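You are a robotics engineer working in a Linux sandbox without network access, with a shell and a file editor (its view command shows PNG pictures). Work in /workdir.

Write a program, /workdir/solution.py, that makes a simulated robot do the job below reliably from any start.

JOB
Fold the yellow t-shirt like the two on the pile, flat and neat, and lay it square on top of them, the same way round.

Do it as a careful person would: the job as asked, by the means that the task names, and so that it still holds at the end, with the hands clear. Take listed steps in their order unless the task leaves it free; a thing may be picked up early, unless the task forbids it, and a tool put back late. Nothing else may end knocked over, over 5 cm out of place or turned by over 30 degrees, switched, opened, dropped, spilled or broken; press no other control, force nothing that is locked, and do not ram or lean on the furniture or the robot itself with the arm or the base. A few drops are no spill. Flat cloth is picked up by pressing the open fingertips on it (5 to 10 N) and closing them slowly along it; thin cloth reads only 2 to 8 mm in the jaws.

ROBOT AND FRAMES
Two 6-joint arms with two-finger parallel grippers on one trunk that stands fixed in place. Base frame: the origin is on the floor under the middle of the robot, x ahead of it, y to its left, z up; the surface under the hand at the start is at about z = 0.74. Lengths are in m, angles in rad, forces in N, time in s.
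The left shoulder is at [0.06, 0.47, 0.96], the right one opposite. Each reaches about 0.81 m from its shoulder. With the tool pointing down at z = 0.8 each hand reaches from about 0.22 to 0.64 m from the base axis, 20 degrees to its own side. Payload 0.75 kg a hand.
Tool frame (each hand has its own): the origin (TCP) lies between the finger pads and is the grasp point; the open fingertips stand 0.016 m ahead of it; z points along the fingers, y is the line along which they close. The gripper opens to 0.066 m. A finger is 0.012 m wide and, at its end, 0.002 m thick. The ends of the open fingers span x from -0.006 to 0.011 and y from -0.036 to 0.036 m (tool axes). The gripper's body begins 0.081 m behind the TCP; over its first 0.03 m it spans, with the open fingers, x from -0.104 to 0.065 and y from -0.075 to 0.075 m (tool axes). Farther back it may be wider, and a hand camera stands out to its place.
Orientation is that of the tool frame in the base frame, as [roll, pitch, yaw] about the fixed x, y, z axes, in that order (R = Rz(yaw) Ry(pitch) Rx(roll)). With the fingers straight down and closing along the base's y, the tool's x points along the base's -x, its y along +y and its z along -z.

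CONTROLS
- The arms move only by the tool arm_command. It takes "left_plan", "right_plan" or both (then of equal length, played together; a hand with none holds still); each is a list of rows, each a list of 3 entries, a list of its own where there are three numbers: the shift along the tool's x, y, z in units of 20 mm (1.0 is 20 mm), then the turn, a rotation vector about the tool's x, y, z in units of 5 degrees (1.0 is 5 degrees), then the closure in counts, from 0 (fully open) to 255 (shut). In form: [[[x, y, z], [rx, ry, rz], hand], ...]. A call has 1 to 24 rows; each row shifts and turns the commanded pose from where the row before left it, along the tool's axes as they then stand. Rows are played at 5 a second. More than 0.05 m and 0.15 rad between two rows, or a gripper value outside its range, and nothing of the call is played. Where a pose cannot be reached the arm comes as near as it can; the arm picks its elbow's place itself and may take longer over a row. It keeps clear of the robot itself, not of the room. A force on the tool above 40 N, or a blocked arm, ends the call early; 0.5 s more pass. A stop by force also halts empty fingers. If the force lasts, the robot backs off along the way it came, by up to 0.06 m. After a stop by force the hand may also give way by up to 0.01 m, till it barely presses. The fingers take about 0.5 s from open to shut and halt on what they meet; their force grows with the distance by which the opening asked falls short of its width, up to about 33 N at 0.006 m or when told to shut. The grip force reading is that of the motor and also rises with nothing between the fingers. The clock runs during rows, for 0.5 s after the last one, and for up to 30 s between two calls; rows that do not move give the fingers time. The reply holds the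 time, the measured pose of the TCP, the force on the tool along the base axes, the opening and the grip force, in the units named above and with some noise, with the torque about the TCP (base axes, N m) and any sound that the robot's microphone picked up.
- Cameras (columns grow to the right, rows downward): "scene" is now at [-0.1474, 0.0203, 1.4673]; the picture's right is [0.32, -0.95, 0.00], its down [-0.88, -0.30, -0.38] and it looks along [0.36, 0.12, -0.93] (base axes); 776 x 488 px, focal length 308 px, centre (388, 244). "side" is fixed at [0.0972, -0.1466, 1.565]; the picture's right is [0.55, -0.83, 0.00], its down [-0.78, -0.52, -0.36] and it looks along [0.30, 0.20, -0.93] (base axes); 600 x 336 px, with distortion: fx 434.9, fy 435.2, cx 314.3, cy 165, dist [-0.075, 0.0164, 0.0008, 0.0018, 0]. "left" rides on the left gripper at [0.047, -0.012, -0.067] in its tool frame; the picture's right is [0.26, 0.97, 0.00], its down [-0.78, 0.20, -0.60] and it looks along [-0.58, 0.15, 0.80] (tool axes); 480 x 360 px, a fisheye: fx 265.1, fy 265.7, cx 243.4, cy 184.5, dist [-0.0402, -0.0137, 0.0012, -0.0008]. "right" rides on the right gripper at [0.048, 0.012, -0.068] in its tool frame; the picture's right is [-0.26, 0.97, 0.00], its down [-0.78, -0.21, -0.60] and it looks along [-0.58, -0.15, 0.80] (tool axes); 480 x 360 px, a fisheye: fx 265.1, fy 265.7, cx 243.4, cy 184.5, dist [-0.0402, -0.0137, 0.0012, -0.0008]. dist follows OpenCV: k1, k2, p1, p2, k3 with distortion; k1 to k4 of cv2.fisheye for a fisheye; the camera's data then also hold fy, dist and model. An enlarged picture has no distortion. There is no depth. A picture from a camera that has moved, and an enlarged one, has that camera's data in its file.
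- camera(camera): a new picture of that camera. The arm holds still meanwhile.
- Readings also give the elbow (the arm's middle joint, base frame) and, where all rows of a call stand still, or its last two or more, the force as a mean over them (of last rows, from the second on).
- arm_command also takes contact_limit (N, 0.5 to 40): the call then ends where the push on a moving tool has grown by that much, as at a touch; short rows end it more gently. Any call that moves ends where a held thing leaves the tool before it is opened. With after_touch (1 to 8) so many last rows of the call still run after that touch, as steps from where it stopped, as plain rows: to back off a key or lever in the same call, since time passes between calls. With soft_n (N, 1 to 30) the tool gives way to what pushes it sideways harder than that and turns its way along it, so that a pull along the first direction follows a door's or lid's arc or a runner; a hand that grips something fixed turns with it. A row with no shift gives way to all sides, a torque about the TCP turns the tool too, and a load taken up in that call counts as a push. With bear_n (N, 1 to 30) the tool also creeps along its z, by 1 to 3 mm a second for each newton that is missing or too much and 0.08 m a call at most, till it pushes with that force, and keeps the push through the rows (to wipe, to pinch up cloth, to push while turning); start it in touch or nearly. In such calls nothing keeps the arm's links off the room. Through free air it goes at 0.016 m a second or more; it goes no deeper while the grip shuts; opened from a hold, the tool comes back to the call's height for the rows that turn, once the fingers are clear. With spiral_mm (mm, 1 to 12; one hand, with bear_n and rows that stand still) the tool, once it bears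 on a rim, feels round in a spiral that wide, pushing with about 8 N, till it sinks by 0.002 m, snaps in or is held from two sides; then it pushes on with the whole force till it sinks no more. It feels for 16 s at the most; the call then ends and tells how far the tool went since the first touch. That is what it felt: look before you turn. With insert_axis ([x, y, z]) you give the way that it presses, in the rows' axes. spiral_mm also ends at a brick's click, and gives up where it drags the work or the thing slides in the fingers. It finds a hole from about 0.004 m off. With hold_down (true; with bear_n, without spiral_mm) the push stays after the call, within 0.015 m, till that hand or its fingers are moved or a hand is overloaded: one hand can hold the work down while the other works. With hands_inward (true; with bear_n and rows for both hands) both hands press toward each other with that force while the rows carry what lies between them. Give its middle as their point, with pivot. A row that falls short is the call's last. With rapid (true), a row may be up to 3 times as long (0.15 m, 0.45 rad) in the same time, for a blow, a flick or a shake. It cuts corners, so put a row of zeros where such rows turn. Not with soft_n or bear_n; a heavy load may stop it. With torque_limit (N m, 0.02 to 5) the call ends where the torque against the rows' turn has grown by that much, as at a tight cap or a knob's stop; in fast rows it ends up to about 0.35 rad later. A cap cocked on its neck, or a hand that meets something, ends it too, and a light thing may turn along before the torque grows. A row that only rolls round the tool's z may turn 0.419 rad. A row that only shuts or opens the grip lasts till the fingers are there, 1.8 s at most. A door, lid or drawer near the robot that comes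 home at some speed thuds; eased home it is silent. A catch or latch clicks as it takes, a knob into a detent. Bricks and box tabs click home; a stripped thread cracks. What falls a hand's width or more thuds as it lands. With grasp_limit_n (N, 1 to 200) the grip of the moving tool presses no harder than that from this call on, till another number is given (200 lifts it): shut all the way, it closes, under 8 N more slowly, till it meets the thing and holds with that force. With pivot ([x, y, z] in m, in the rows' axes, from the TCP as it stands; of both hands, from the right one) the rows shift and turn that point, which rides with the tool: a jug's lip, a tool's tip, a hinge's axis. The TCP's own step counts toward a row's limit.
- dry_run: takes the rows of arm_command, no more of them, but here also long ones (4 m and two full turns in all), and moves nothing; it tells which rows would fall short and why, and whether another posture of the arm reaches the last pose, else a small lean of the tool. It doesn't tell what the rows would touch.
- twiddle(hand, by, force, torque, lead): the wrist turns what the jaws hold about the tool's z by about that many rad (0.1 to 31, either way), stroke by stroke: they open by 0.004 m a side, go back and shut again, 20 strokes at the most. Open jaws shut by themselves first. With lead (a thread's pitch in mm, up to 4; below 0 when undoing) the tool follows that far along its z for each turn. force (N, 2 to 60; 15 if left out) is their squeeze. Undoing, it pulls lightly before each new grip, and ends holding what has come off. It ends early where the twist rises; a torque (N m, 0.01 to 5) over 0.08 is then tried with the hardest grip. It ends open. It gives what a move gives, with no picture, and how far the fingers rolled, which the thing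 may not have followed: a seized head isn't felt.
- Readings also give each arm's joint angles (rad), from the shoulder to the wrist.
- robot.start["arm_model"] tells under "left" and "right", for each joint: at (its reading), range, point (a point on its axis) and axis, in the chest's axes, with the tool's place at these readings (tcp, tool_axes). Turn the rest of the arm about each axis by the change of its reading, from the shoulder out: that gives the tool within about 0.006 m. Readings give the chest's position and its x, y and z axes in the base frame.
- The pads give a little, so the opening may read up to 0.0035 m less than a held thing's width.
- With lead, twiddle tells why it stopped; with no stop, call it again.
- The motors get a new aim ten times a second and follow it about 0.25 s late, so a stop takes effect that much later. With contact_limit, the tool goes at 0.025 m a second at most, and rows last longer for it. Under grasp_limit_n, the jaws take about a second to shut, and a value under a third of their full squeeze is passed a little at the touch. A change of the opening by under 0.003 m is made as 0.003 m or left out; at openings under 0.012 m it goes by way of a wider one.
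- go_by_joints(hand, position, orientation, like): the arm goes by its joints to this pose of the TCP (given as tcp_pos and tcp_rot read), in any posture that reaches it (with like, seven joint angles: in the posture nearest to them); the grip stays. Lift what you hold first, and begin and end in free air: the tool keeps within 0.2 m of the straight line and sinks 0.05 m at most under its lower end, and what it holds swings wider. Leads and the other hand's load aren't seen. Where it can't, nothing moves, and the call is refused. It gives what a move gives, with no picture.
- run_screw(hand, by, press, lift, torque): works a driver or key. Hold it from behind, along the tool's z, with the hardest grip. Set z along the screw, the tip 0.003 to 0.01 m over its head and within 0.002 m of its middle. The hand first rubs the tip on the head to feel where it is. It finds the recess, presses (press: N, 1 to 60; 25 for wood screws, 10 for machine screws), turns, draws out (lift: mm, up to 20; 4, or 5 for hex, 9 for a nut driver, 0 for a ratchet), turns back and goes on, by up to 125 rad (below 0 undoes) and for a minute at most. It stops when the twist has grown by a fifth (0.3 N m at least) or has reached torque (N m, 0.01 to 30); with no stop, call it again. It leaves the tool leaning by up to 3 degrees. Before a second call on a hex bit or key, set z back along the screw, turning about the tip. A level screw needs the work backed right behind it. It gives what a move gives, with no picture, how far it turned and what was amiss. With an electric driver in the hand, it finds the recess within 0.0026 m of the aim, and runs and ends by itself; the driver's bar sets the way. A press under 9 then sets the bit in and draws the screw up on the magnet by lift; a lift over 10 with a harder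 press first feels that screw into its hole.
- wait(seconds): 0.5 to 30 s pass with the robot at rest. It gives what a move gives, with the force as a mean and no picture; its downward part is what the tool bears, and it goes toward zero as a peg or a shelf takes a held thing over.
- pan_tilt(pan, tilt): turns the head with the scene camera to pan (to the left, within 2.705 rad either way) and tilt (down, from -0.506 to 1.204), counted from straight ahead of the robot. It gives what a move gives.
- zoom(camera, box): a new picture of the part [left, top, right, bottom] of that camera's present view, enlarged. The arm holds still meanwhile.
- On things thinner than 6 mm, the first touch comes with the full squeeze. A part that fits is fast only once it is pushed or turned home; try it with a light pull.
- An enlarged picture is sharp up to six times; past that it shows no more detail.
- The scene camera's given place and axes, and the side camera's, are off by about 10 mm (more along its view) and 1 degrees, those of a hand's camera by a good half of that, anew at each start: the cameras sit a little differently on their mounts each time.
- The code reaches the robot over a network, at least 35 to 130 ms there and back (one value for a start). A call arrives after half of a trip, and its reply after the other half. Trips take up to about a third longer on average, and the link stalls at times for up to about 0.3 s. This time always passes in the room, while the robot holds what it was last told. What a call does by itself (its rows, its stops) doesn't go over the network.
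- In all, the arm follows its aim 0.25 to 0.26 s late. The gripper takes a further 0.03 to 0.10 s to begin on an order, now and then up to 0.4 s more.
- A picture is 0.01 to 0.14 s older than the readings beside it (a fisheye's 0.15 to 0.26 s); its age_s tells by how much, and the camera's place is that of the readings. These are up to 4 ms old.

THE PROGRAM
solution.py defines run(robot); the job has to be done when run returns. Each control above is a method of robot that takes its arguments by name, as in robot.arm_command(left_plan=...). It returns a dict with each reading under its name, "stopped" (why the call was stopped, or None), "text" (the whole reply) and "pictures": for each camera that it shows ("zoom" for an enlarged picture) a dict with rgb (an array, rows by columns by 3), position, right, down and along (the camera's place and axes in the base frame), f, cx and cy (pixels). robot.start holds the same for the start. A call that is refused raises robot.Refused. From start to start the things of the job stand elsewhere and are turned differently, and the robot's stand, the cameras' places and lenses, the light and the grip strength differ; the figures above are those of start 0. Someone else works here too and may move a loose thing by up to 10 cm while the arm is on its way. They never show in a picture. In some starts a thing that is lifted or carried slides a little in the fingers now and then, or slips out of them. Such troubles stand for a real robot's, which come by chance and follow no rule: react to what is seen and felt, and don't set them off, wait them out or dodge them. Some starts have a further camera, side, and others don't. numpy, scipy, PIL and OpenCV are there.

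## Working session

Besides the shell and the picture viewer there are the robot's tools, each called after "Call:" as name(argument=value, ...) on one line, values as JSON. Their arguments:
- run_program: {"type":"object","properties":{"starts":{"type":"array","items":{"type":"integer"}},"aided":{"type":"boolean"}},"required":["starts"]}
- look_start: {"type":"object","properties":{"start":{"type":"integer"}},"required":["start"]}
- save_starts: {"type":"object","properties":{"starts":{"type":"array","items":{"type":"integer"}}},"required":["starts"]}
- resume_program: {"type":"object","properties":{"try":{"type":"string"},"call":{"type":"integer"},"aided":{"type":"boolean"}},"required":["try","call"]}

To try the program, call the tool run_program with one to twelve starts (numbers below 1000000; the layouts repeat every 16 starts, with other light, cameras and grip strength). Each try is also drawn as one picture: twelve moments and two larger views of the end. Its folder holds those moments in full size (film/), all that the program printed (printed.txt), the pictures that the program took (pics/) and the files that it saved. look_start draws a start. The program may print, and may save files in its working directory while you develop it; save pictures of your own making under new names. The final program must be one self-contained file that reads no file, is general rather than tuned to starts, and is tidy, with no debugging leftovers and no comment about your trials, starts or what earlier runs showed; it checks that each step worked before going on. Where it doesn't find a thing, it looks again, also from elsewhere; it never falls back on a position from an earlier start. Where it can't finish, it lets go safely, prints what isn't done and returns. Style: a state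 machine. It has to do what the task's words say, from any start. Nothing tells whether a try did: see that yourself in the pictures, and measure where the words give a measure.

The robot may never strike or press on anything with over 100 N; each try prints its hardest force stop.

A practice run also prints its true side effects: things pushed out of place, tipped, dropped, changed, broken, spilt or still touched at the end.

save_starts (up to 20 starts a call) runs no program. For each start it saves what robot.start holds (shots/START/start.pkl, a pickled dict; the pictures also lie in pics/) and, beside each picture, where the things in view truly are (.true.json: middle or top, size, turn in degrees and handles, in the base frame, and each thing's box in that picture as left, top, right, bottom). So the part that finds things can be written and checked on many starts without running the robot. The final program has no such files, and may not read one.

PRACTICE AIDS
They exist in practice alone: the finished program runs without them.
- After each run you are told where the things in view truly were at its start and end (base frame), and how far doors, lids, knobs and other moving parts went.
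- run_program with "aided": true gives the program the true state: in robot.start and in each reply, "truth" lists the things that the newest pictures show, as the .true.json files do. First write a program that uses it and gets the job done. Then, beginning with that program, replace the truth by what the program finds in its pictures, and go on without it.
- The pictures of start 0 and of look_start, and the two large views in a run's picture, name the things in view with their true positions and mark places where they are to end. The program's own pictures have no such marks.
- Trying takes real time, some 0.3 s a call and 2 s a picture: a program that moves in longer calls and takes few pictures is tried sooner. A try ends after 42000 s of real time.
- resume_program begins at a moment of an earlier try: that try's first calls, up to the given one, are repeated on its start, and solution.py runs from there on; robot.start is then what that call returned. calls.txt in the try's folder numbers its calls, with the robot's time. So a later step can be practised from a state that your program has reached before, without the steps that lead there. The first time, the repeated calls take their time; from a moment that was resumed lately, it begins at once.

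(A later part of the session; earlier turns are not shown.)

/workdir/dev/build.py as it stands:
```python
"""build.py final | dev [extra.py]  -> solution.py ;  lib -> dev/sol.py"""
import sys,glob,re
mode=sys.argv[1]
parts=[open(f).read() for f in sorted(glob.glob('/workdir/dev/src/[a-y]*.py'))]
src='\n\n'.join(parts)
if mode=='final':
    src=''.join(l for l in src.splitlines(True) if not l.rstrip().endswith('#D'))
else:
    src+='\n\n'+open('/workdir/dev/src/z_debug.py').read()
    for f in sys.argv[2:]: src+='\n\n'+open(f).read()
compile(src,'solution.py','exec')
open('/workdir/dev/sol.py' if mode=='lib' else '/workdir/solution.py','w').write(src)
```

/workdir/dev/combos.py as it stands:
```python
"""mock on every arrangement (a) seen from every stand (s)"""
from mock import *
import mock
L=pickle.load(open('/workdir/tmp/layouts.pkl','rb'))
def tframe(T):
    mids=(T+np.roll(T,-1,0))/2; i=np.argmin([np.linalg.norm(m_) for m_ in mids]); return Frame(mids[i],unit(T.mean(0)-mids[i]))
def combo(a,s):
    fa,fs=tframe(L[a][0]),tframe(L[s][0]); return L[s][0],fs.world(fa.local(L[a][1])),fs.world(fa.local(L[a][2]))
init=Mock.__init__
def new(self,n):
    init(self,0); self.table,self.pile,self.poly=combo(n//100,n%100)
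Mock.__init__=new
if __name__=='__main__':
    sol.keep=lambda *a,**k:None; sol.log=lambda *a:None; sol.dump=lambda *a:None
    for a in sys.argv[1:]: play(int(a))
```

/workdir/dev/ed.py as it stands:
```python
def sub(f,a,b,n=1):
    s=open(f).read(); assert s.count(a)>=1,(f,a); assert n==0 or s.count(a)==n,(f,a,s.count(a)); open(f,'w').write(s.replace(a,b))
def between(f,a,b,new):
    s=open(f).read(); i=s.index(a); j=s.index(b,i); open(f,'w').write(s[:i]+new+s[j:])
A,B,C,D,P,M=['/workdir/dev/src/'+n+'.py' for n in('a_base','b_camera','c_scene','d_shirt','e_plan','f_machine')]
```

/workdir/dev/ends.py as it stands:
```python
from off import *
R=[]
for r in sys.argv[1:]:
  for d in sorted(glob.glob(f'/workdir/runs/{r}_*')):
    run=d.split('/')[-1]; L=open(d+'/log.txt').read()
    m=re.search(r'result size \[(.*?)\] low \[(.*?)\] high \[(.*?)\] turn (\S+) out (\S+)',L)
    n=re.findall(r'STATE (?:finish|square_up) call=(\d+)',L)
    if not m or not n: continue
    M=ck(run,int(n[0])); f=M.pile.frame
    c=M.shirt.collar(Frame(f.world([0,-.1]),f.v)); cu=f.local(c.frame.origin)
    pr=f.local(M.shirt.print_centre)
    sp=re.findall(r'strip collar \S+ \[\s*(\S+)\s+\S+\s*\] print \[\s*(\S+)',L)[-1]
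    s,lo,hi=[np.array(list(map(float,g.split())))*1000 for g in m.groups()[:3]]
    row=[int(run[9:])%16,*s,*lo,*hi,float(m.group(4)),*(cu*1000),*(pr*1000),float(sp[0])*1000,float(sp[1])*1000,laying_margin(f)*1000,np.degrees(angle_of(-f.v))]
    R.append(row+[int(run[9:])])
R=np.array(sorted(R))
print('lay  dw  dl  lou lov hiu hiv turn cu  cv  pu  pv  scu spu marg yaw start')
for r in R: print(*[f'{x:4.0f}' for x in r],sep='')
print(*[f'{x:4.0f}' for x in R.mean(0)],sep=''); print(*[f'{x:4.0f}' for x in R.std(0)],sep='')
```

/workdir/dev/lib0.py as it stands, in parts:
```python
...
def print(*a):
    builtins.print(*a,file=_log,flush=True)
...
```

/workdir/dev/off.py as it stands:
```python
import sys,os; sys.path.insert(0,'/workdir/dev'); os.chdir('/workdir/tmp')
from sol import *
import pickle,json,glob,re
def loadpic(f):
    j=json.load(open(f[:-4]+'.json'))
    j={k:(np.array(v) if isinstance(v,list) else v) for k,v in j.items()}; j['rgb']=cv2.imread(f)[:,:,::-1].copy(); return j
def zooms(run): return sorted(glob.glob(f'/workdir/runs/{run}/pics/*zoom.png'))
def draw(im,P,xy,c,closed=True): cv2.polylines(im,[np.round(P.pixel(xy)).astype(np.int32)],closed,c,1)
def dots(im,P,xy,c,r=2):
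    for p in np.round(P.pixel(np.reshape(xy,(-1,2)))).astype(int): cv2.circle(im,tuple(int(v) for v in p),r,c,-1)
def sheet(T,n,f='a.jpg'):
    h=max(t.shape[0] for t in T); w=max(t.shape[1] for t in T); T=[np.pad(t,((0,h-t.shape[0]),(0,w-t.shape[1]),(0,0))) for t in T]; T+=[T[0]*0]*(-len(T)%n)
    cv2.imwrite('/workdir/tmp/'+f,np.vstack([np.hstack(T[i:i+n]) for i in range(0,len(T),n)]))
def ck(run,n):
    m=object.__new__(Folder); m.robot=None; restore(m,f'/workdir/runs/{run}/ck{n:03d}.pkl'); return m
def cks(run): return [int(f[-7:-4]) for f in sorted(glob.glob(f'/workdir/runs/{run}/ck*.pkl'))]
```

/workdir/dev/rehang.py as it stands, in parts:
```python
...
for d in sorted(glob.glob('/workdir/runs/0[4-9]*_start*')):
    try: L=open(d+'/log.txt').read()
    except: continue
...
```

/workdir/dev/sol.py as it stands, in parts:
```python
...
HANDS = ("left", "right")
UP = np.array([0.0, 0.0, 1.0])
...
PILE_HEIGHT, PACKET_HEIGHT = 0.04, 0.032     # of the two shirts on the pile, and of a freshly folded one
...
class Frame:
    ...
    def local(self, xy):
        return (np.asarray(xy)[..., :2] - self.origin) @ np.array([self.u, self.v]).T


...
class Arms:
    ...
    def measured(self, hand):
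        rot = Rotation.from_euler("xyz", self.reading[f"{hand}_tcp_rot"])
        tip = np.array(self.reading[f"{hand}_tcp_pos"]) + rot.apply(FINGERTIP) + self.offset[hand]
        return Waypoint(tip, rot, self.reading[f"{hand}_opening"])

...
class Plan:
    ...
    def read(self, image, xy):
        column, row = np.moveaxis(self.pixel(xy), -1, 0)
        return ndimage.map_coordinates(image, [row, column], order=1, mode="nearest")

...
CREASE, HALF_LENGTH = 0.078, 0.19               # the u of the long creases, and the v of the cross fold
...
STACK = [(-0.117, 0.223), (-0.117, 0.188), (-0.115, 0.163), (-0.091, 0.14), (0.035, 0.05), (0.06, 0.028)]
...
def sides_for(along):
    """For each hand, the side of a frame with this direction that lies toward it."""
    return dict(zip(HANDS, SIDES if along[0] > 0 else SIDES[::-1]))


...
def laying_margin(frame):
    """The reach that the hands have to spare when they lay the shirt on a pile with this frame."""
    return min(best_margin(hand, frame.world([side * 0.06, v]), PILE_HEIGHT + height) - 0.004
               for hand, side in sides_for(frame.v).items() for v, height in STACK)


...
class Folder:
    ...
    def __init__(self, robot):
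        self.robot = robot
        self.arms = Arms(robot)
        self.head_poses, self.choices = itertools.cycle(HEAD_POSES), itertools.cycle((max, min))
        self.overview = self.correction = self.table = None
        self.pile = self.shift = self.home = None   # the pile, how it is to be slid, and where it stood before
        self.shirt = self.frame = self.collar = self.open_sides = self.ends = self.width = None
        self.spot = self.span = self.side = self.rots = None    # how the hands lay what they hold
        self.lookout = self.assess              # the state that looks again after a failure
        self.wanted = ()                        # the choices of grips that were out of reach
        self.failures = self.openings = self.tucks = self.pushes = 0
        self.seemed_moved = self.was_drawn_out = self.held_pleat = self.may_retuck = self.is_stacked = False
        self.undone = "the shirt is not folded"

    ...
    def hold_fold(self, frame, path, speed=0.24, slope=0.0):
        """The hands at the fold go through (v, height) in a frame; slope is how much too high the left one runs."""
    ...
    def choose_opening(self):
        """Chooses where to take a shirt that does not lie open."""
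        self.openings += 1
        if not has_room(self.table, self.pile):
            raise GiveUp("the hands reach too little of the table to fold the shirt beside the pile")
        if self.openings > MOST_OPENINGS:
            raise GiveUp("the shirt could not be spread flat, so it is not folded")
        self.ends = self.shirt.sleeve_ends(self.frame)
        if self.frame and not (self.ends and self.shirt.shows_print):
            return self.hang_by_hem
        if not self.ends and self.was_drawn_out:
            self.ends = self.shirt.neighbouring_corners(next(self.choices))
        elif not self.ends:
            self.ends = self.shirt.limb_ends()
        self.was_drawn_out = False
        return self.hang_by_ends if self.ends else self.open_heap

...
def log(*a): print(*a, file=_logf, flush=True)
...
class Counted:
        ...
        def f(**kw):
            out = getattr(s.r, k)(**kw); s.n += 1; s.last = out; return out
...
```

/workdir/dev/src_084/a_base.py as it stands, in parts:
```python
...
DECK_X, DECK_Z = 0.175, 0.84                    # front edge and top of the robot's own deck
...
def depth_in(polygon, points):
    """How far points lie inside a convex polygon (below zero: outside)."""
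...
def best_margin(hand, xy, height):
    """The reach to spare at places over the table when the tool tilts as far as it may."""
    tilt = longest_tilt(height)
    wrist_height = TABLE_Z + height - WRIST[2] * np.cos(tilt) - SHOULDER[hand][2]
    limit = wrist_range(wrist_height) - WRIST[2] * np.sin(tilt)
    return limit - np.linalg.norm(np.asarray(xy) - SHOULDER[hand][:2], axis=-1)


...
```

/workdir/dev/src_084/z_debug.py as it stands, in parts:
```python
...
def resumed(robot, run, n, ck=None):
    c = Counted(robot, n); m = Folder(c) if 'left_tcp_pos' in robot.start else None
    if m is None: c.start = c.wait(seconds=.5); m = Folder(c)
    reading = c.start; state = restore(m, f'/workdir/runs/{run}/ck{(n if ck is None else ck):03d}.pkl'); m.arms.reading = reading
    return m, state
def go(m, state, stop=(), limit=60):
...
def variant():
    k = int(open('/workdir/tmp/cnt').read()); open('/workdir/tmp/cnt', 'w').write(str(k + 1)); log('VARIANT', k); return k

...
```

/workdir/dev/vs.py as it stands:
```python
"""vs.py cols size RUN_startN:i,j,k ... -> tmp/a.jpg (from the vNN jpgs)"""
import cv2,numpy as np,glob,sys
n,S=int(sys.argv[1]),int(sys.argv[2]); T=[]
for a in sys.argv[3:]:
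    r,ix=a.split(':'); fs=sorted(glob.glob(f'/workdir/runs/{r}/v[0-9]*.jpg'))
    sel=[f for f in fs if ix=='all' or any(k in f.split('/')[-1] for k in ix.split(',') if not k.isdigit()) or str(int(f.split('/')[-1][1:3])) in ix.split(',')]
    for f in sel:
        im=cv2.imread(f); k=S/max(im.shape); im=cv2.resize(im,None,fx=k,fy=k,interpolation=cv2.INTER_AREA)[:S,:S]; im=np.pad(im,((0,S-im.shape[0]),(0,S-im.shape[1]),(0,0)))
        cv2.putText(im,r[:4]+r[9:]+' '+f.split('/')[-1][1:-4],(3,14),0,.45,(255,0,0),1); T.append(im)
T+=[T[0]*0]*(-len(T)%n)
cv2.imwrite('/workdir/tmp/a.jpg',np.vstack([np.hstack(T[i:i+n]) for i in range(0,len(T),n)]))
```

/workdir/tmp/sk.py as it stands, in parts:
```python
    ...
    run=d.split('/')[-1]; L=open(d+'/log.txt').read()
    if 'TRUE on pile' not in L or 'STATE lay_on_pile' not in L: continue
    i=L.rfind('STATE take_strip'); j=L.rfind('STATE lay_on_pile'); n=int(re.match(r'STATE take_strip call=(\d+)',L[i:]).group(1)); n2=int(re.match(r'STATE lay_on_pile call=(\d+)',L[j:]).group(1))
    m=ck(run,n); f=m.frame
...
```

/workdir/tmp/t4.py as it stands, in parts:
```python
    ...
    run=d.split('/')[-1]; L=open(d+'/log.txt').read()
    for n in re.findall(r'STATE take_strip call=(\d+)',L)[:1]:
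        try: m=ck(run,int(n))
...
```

View /workdir/tmp/a.jpg

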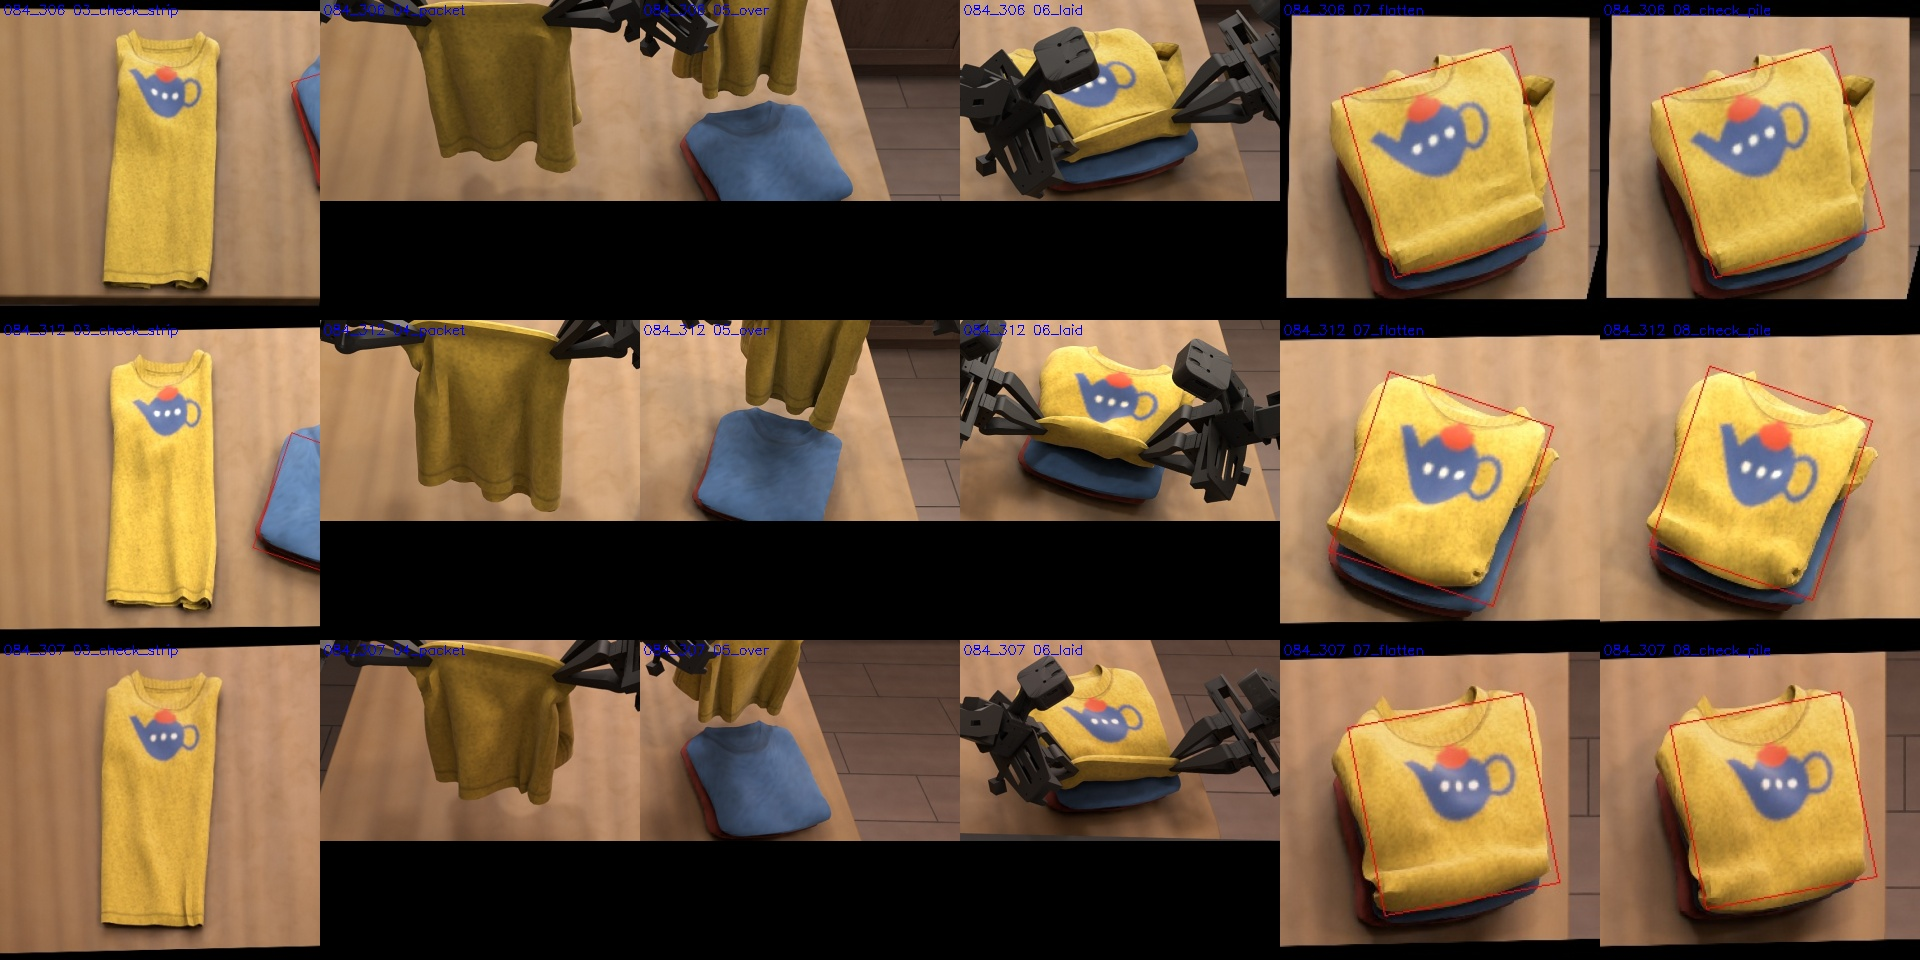

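```bash
cd /workdir/dev; cat > e7.py <<'EOF'
from ed import *
sub(M,'''        self.seemed_moved = self.was_drawn_out = self.held_pleat = self.may_retuck = self.is_stacked = False
''','''        self.seemed_moved = self.was_drawn_out = self.tried_hem = self.held_pleat = False
        self.may_retuck = self.is_stacked = False
''')
sub(M,'''        """Chooses where to take a shirt that does not lie open."""
''','''        """Chooses where to take a shirt that does not lie open; where both lie free, by hem and sleeves in turn."""
''')
sub(M,'''        if self.frame and not (self.ends and self.shirt.shows_print):
            return self.hang_by_hem
''','''        self.tried_hem = bool(self.frame) and not (self.ends and self.tried_hem)
        if self.tried_hem:
            return self.hang_by_hem
''')
EOF
PYTHONPATH=. python3 e7.py; python3 build.py lib x_par.py
cat > twist.py <<'EOF'
from off import *
import sol
R=[]
for r in sys.argv[1:]:
  for d in sorted(glob.glob(f'/workdir/runs/{r}_*')):
    run=d.split('/')[-1]; L=open(d+'/log.txt').read()
    res=re.search(r'result size \[(.*?)\] low \[(.*?)\] high \[(.*?)\] turn (\S+) out (\S+)',L)
    n=re.findall(r'STATE lay_on_pile call=(\d+)',L)
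    if not res or not n: continue
    m=ck(run,int(n[-1])); rows=[]
    def play(r): rows.extend(r); m.arms.aim.update(r[-1])
    m.arms._play=play; start=dict(m.arms.aim)
    m.hold_fold(m.frame,[(HALF_LENGTH,.15),(HALF_LENGTH,.27)])
    path=[(v,PILE_HEIGHT+h) for v,h in STACK]; f=m.pile.frame
    m.hold_fold(f,path[:3]); out=[]
    for h,side in sides_for(f.v).items():
        def angles(rot,f):
            z=rot.apply(UP); inward=-side*f.u
            return np.arctan2(z[:2]@f.v,z[:2]@inward), np.arccos(-z[2])
        a0,a1=angles(start[h].rot,m.frame),angles(rows[-1][h].rot,f)
        out+=[100*a0[0],100*(a1[0]-a0[0]),100*(a1[1]-a0[1])]
    s,lo,hi=[np.array(list(map(float,g.split())))*1000 for g in res.groups()[:3]]
    seg=L[L.rindex('STATE take_strip'):L.rindex('STATE lay_on_pile')]
    tips=[m.frame.local(m.arms.measured(h).tip)*1000 for h in HANDS]
    R.append([int(run[9:]),int(run[9:])%16,s[0],lo[0],hi[0],m.width*1000,*out,seg.count("'left'"),seg.count("'right'"),tips[0][1]-tips[1][1],*[m.arms.measured(h).opening*1e4 for h in HANDS],laying_margin(f)*1000])
R=np.array(sorted(R,key=lambda r:r[2]))
print('start lay   dw  lou  hiu    w  Ly0 Ldy  Ldp  Ry0  Rdy  Rdp  rL   rR   dv   oL   oR  marg')
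for r in R: print(*[f'{x:5.0f}' for x in r],sep='')
print(*[f'{np.corrcoef(R[:,2],c)[0,1]:5.1f}' for c in R.T],sep='')
EOF
python3 twist.py 069 074 076 080 081 082 084 2>&1 | tail -90
```

```text
start lay   dw  lou  hiu    w  Ly0 Ldy  Ldp  Ry0  Rdy  Rdp  rL   rR   dv   oL   oR  marg
  289    1  -15    6   -9  157   -9  -31   40   -0  -11   35    1    0   -1   60   53   37
  177    1  -11    2   -9  166    0  -42   57   -0   -7   52    0    0    4   53   57   22
  291    3   -7  -10  -17  150    0  -31   52    0    0   21    0    0   -4   67   67   21
  195    3   -6   -0   -6  148    0  -30   60   -0   -0   17    0    0    1   65   61   15
  222   14   -6   -4  -10  159  -11  -41   69    7   -2   39    1    2    1   65   61   10
  193    1   -5   -1   -6  160   -0  -42   41  -16    5   41    0    1   -1   65   53   35
  275    3   -5  -15  -20  142   -0  -31   56   -7    1   15    0    1   -4   63   53   19
  297    9   -5  -12  -16  149    0  -31   62    0   -0   20    0    0   -0   66   59   11
  198    6   -4   10    5  154    0  -87   43    0    0   28    0    0   -4   72   67   35
  217    9   -4  -13  -17  162   11  -44   63   -0   -0   45    2    0   -0   61   67   13
  270   14   -4    0   -4  162    0  -52   61    0   -0   44    0    0   -3   73   73    8
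  283   11   -4   -3   -7  151   -0  -73   40   -9    2   22    0    1   -2   67   64   40
  184    8   -1   -1   -2  172   -7  -41   60  -30   14   59    1    0   -4   65   57   39
  273    1   -1  -13  -14  163    0    0   46  -15    3   45    0    0   -0   61   64   43
  278    6    1   -1    1  166    0  -70   52   -0   -0   52    0    0   -0   66   54   35
  212    4    2    1    3  162    0  -63   75    0   -0   45    0    0    3   62   69   17
  288    0    2    3    5  165  -11  -56   59   -0    0   49    1    0   -2   58   61   14
  313    9    2    5    7  161    0  -32   83   -7    2   43    0    1    3   55   56    6
  219   11    3   -1    2  158   -9  -62   37    0   -0   36    1    0   -2   67   67   42
  308    4    3  -15  -12  159    0  -63   53    0    0   38    0    0   -1   65   62   19
  309    5    4    1    5  159    0  -23   38   -0   -0   38    0    0   -2   70   56   45
  274    2    5   -7   -2  151    9  -58   55   -7  -26   22    2    1   -4   54   59   23
  276    4    5   -9   -4  158    0  -63   52    0    0   37    0    0   -4   67   61   21
  280    8    5   -3    2  150   -0  -99   39   -9    2   21    0    1   -1   70   60   39
  286   14    5    4    9  158   -0  -52   66    0   -0   36    0    0   -1   63   66    6
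  311    7    5   -8   -3  156    0  -51   34  -16    5   33    0    3   -2   74   61   44
  194    2    6   -9   -3  163    0  -50   73   -7  -22   46    0    1    1   62   62   19
  196    4    6  -15   -8  159    0  -64   69   -7    2   38    0    1    0   61   64   22
  303   15    6   -4    3  158    0   -0   36    0    0   36    0    0   -3   73   63   93
  216    8    7   -8   -1  159   -0  -67   38  -18    7   38    0    1   -5   64   60   40
  254   14    7  -13   -7  160    0  -51   58   -8    2   40    0    0   -2   61   65   10
  310    6    7    5   12  153   -0  -88   41    0   -0   27    0    0   -3   76   61   35
  189   13    9    3   12  153    0  -19   28   -9    2   28    0    1   -0   64   54   32
  214    6    9   -7    3  165  -14  -73   58   -0   -0   50    1    0    2   63   53   36
  290    2    9  -12   -3  158    0  -50   53   -9  -25   37    0    1    1   65   61   20
  295    7    9   -3    6  162    0  -50   51   -7    2   45    0    1    3   58   59   45
  304    0    9   -4    4  166    0  -68   58    0    0   53    0    0    0   92   57   15
  256    0   10    7   17  159   -0  -67   55    0   -0   39    0    0   -0   70   56   13
  299   11   10   -4    6  155   -0  -73   40   -0   -0   32    0    0   -2   64   58   39
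  191   15   11  -13   -2  168   -0    0   55    0   -0   55    0    0   -1   68   68   92
  285   13   11   -3    8  151   -0  -20   29    0   -0   23    0    0   -1   66   78   33
  296    8   11   -3    7  159    0  -67   39  -18    7   38    0    1   -4   63   82   40
  277    5   12   -8    4  165   -0    0   49    0   -0   49    0    0   -5   68   64   54
  284   12   12   -8    3  154    0   -0   29   -9    2   29    0    1   -2   58   60   56
  302   14   12  -16   -4  158   -0  -51   63   -0   -0   37    0    0   -2   60   56   10
  181    5   14   -4   10  164   -9    3   49   -9    3   49    1    1   -2   53   69   52
  192    0   14   -5    9  171    0  -67   60    9   -3   60    0    2    1   63   59   16
  197    5   14   -4   10  153    0  -46   33   -9    2   27    0    1   -2   70   53   49
  223   15   14  -17   -2  165   -9    3   51   -8    3   51    1    0   -1   56   68   95
  307    3   14  -12    2  164    0  -32   53    0   -0   49    0    0    1   68   64   24
  178    2   15  -21   -6  166    0  -50   70   -8  -22   53    0    0    2   70   67   20
  312    8   15  -10    6  162   -0  -60   44   -8    3   44    0    0   -5   66   61   40
  213    5   16  -12    4  161   -9    3   43    0   -0   43    1    0    1   62   55   50
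  180    4   17  -21   -5  170    0  -48   60    0    0   60    0    0   -2   56   70   21
  281    9   17   -8    9  154    0  -32   61    0   -0   28    0    0   -3   60   60   11
  176    0   18   -7   11  167    0  -67   71    0   -0   55    0    0    3   65   55   14
  185    9   19  -20   -0  172    0  -32   63    0   -0   60    0    0   -1   60   67    9
  187   11   20   -7   13  170   -0  -33   59    0    0   59    0    0   -1   72   74   40
  272    0   21  -17    4  168   -0  -68   56    0   -0   56    0    0    1   60   66   17
  182    6   27  -10   16  173   -0  -55   60    0    0   60    0    0   -1   65   62   34
  199    7   28  -10   18  174   -0    0   60  -20    9   59    0    3   -1   62   51   73
  279    7   30  -14   16  179    0   -1   60   -9    3   60    0    1   -1   63   74   45
  293    5   30  -12   18  170  -13    4   60   -8    4   60    3    0   -4   43   62   53
  306    2   32  -15   17  156  -11  -38   67   -8  -26   32    1    0    2   59   55   19
 -0.1  0.0  1.0 -0.5  0.7  0.5 -0.1  0.2  0.1 -0.1 -0.0  0.5  0.1  0.1  0.0 -0.2  0.1  0.2
```

```bash
cd /workdir/dev; cat > l10c.py <<'EOF'
from combos import *
T,P_,H_=combo(10,10); print(T.round(3)); 
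S=900; im=np.full((S,S,3),255,np.uint8)
def px(p): p=np.atleast_2d(p); return np.round(np.c_[450-p[:,1]*750, S-40-p[:,0]*750]).astype(np.int32)
X,Y=np.meshgrid((S-40-np.arange(S))/750,(450-np.arange(S))/750,indexing='ij'); XY=np.dstack([X,Y])
im[depth_in(T,XY)>0]=(200,220,240)
im[(X<DECK_X)]=(150,150,150)
for h,c in zip(HANDS,((0,0,255),(0,150,0))):
    for z,t in ((0,2),(.26,1)):
        m=(best_margin(h,XY,z)>0).astype(np.uint8); cv2.drawContours(im,cv2.findContours(m,0,1)[0],-1,c,t)
cv2.fillPoly(im,[px(P_)],(200,120,60)); cv2.polylines(im,[px(H_)],True,(0,180,220),2)
for x in np.arange(0,1.2,.1):
    for y in np.arange(-.6,.61,.1): cv2.circle(im,tuple(px([x,y])[0].tolist()),1,(0,0,0),-1)
    cv2.putText(im,f'{x:.1f}',tuple(px([x,.59])[0].tolist()),0,.4,(0,0,0))
for y in np.arange(-.5,.51,.1): cv2.putText(im,f'{y:.1f}',tuple(px([0,y])[0].tolist()),0,.4,(0,0,0))
if __name__=='__main__': cv2.imwrite('/workdir/tmp/a.jpg',im)
EOF
python3 l10c.py; cd ..; for n in 10 26 42 58 74 90 106 122 138; do python3 - <<EOF
import json
t=json.load(open('shots/$n/pics/000_scene.true.json'))['things']
print($n,[(x['centre'],x.get('yaw')) for x in t])
EOF
done 2>/dev/null
```

```text
[[ 1.599 -0.722]
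 [ 0.674  0.27 ]
 [ 0.099 -0.285]
 [ 1.087 -1.272]]
10 [([0.506, -0.108, 0.763], None), ([0.356, -0.332, 0.77], -130.0), ([0.365, -0.331, 0.75], -133.0)]
106 [([0.506, -0.108, 0.763], None), ([0.356, -0.332, 0.77], -130.0), ([0.365, -0.331, 0.75], -133.0)]
122 [([0.506, -0.108, 0.763], None), ([0.356, -0.332, 0.77], -130.0), ([0.365, -0.331, 0.75], -133.0)]
138 [([0.506, -0.108, 0.763], None), ([0.356, -0.332, 0.77], -130.0), ([0.365, -0.331, 0.75], -133.0)]
```

View /workdir/tmp/a.jpg

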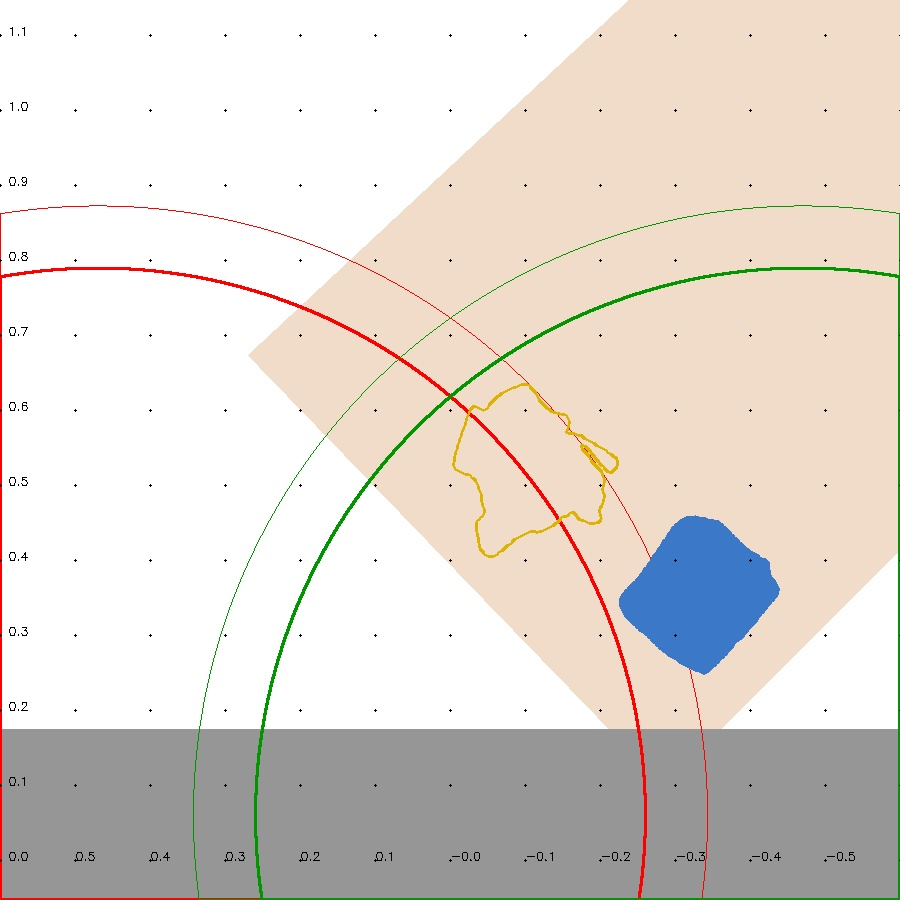

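```bash
cd /workdir; python3 dev/vs.py 4 470 $(for n in 302 303 304 306 307 308 309 310 311 312 313; do echo 084_start$n:check_pile; done); cd dev; python3 ends.py 084
```

```text
lay  dw  dl  lou lov hiu hiv turn cu  cv  pu  pv  scu spu marg yaw start
   0   9   2  -4  -0   4   2  -2  10-102   9  -7   7  -1  15  -7 304
   2  32   2 -15   0  17   2   2 -39 -94 -16 -23  -5  -6  19  16 306
   3  14  18 -12  -9   2   9  -4  -5-108   5 -12  10   1  24  11 307
   4   3  11 -15  -7 -12   4   4   6-106   0 -23  19   4  19  -2 308
   5   4   6   1  -1   5   5  -4   4 -99  14 -19  17  -1  45   8 309
   6   7   7   5   6  12  14  -1  -6 -92  -8  -3  11  -8  35 -14 310
   7   5   6  -8   1  -3   7  -1  -1-100   3 -23  13  -7  44   5 311
   8  15   1 -10   4   6   5  -5   3 -98  -8 -12   7   3  40 -19 312
   9   2   6   5  -6   7  -0  -6  30 -97  24  -5  13   5   6  13 313
  14  12   2 -16 -10  -4  -8  -1  -5-110  -5 -20  13   1  10   9 302
  15   6   5  -4  -1   3   4   0   6 -99   8 -19  15   0  93   7 303
   7  10   6  -7  -2   3   4  -2   0-101   2 -15  11  -1  32   2 308
   4   8   5   7   5   7   5   3  16   6  11   7   6   4  23  11   4
```

View /workdir/tmp/a.jpg

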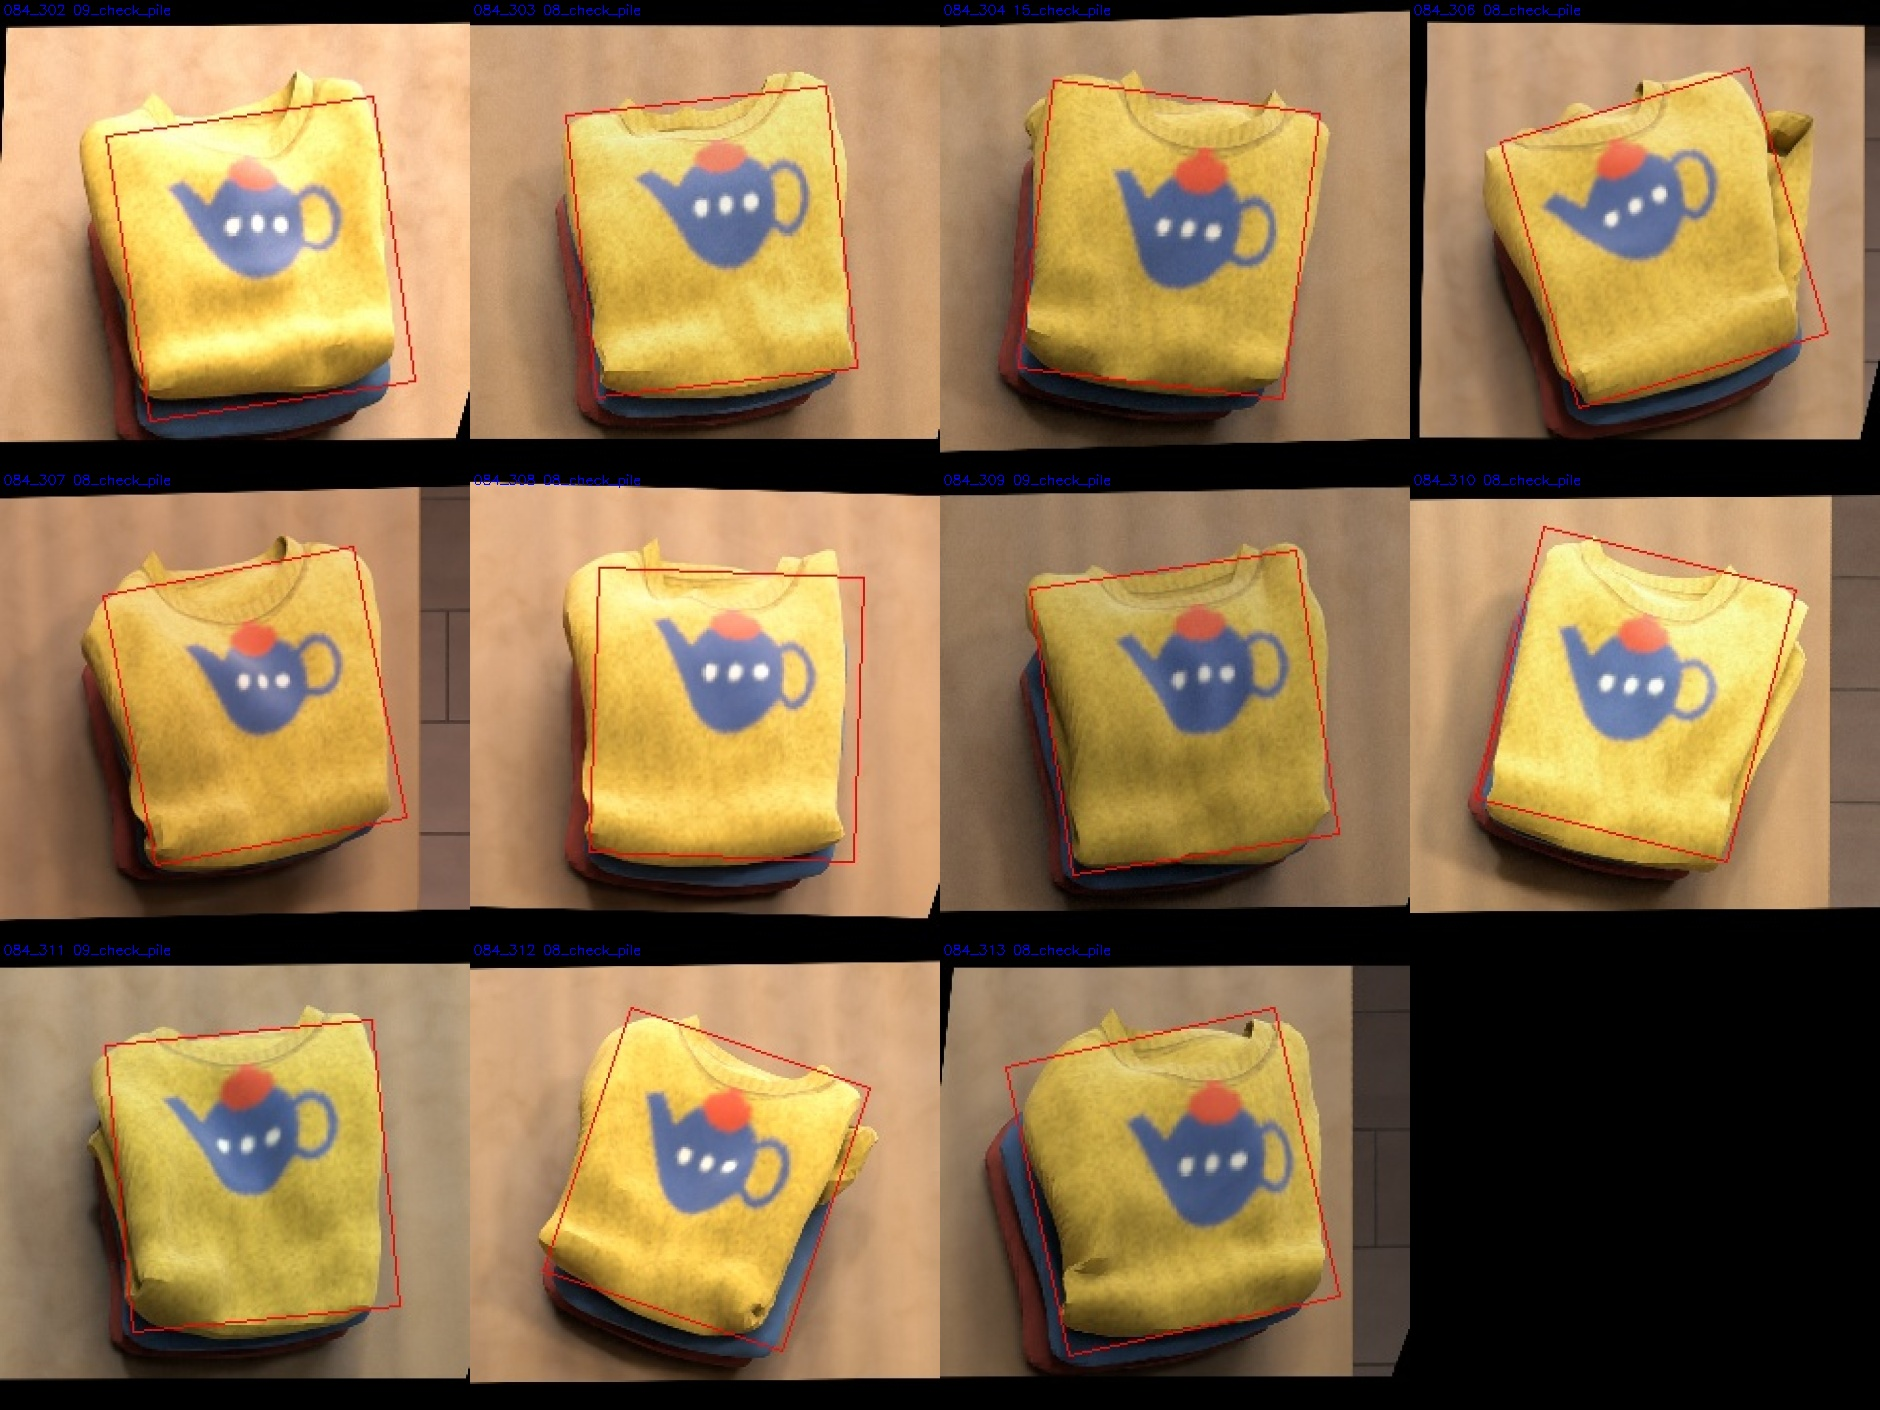

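```bash
cd /workdir/dev; cat > x_e.py <<'EOF'
def run(robot):
    k=variant()
    try:
        m,s=resumed(robot,*[('084_start305',28),('084_start304',37),('084_start305',59)][k])
        go(m,s,('take_strip','fetch_pile'),110)
    except Exception:
        import traceback; log(traceback.format_exc())
EOF
echo 0 > ../tmp/cnt; python3 build.py dev x_par.py x_e.py
```

```text
(no output)
```

Call:
resume_program(try="084_start305", call=28)

```text
start 305: the program ran to its end; ended at 92 s after 40 calls; force stops 0; side effects: none; picture: runs/085_start305/film.png
truly, at the start (base frame, m): yellow t-shirt middle [0.421, -0.038, 0.763], its own corners (two of the hem, then the upper outer ends) [[0.33, -0.032, 0.742], [0.38, -0.108, 0.755], [0.449, -0.139, 0.752], [0.416, 0.069, 0.741]], the middle of its top edge [0.514, -0.102, 0.755], 23% lying open; folded blue t-shirt middle [0.505, -0.319, 0.77], turned -74.0 degrees; folded red t-shirt middle [0.509, -0.309, 0.75], turned -77.0 degrees
truly, at the end (base frame, m): yellow t-shirt middle [0.457, 0.05, 0.748], its own corners (two of the hem, then the upper outer ends) [[0.247, 0.074, 0.742], [0.273, 0.056, 0.742], [0.569, 0.103, 0.741], [0.538, -0.002, 0.745]], the middle of its top edge [0.633, 0.065, 0.742], 47% lying open; folded blue t-shirt middle [0.505, -0.319, 0.77], turned -74.0 degrees; folded red t-shirt middle [0.509, -0.309, 0.75], turned -77.0 degrees
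```

Call:
resume_program(try="084_start304", call=37)

```text
start 304: the program ran to its end; ended at 106 s after 41 calls; force stops 1, the hardest at 55 N; side effects: none; picture: runs/086_start304/film.png
truly, at the start (base frame, m): yellow t-shirt middle [0.369, -0.062, 0.763], its own corners (two of the hem, then the upper outer ends) [[0.282, -0.093, 0.742], [0.359, -0.142, 0.755], [0.434, -0.143, 0.752], [0.322, 0.035, 0.741]], the middle of its top edge [0.479, -0.083, 0.755], 24% lying open; folded blue t-shirt middle [0.355, -0.246, 0.77], turned -97.0 degrees; folded red t-shirt middle [0.36, -0.241, 0.75], turned -100.0 degrees
truly, at the end (base frame, m): yellow t-shirt middle [0.464, 0.009, 0.748], its own corners (two of the hem, then the upper outer ends) [[0.306, 0.108, 0.742], [0.265, 0.07, 0.747], [0.548, 0.017, 0.748], [0.532, -0.063, 0.741]], the middle of its top edge [0.612, -0.085, 0.742], 52% lying open; folded blue t-shirt middle [0.355, -0.246, 0.77], turned -97.0 degrees; folded red t-shirt middle [0.36, -0.241, 0.75], turned -100.0 degrees
```

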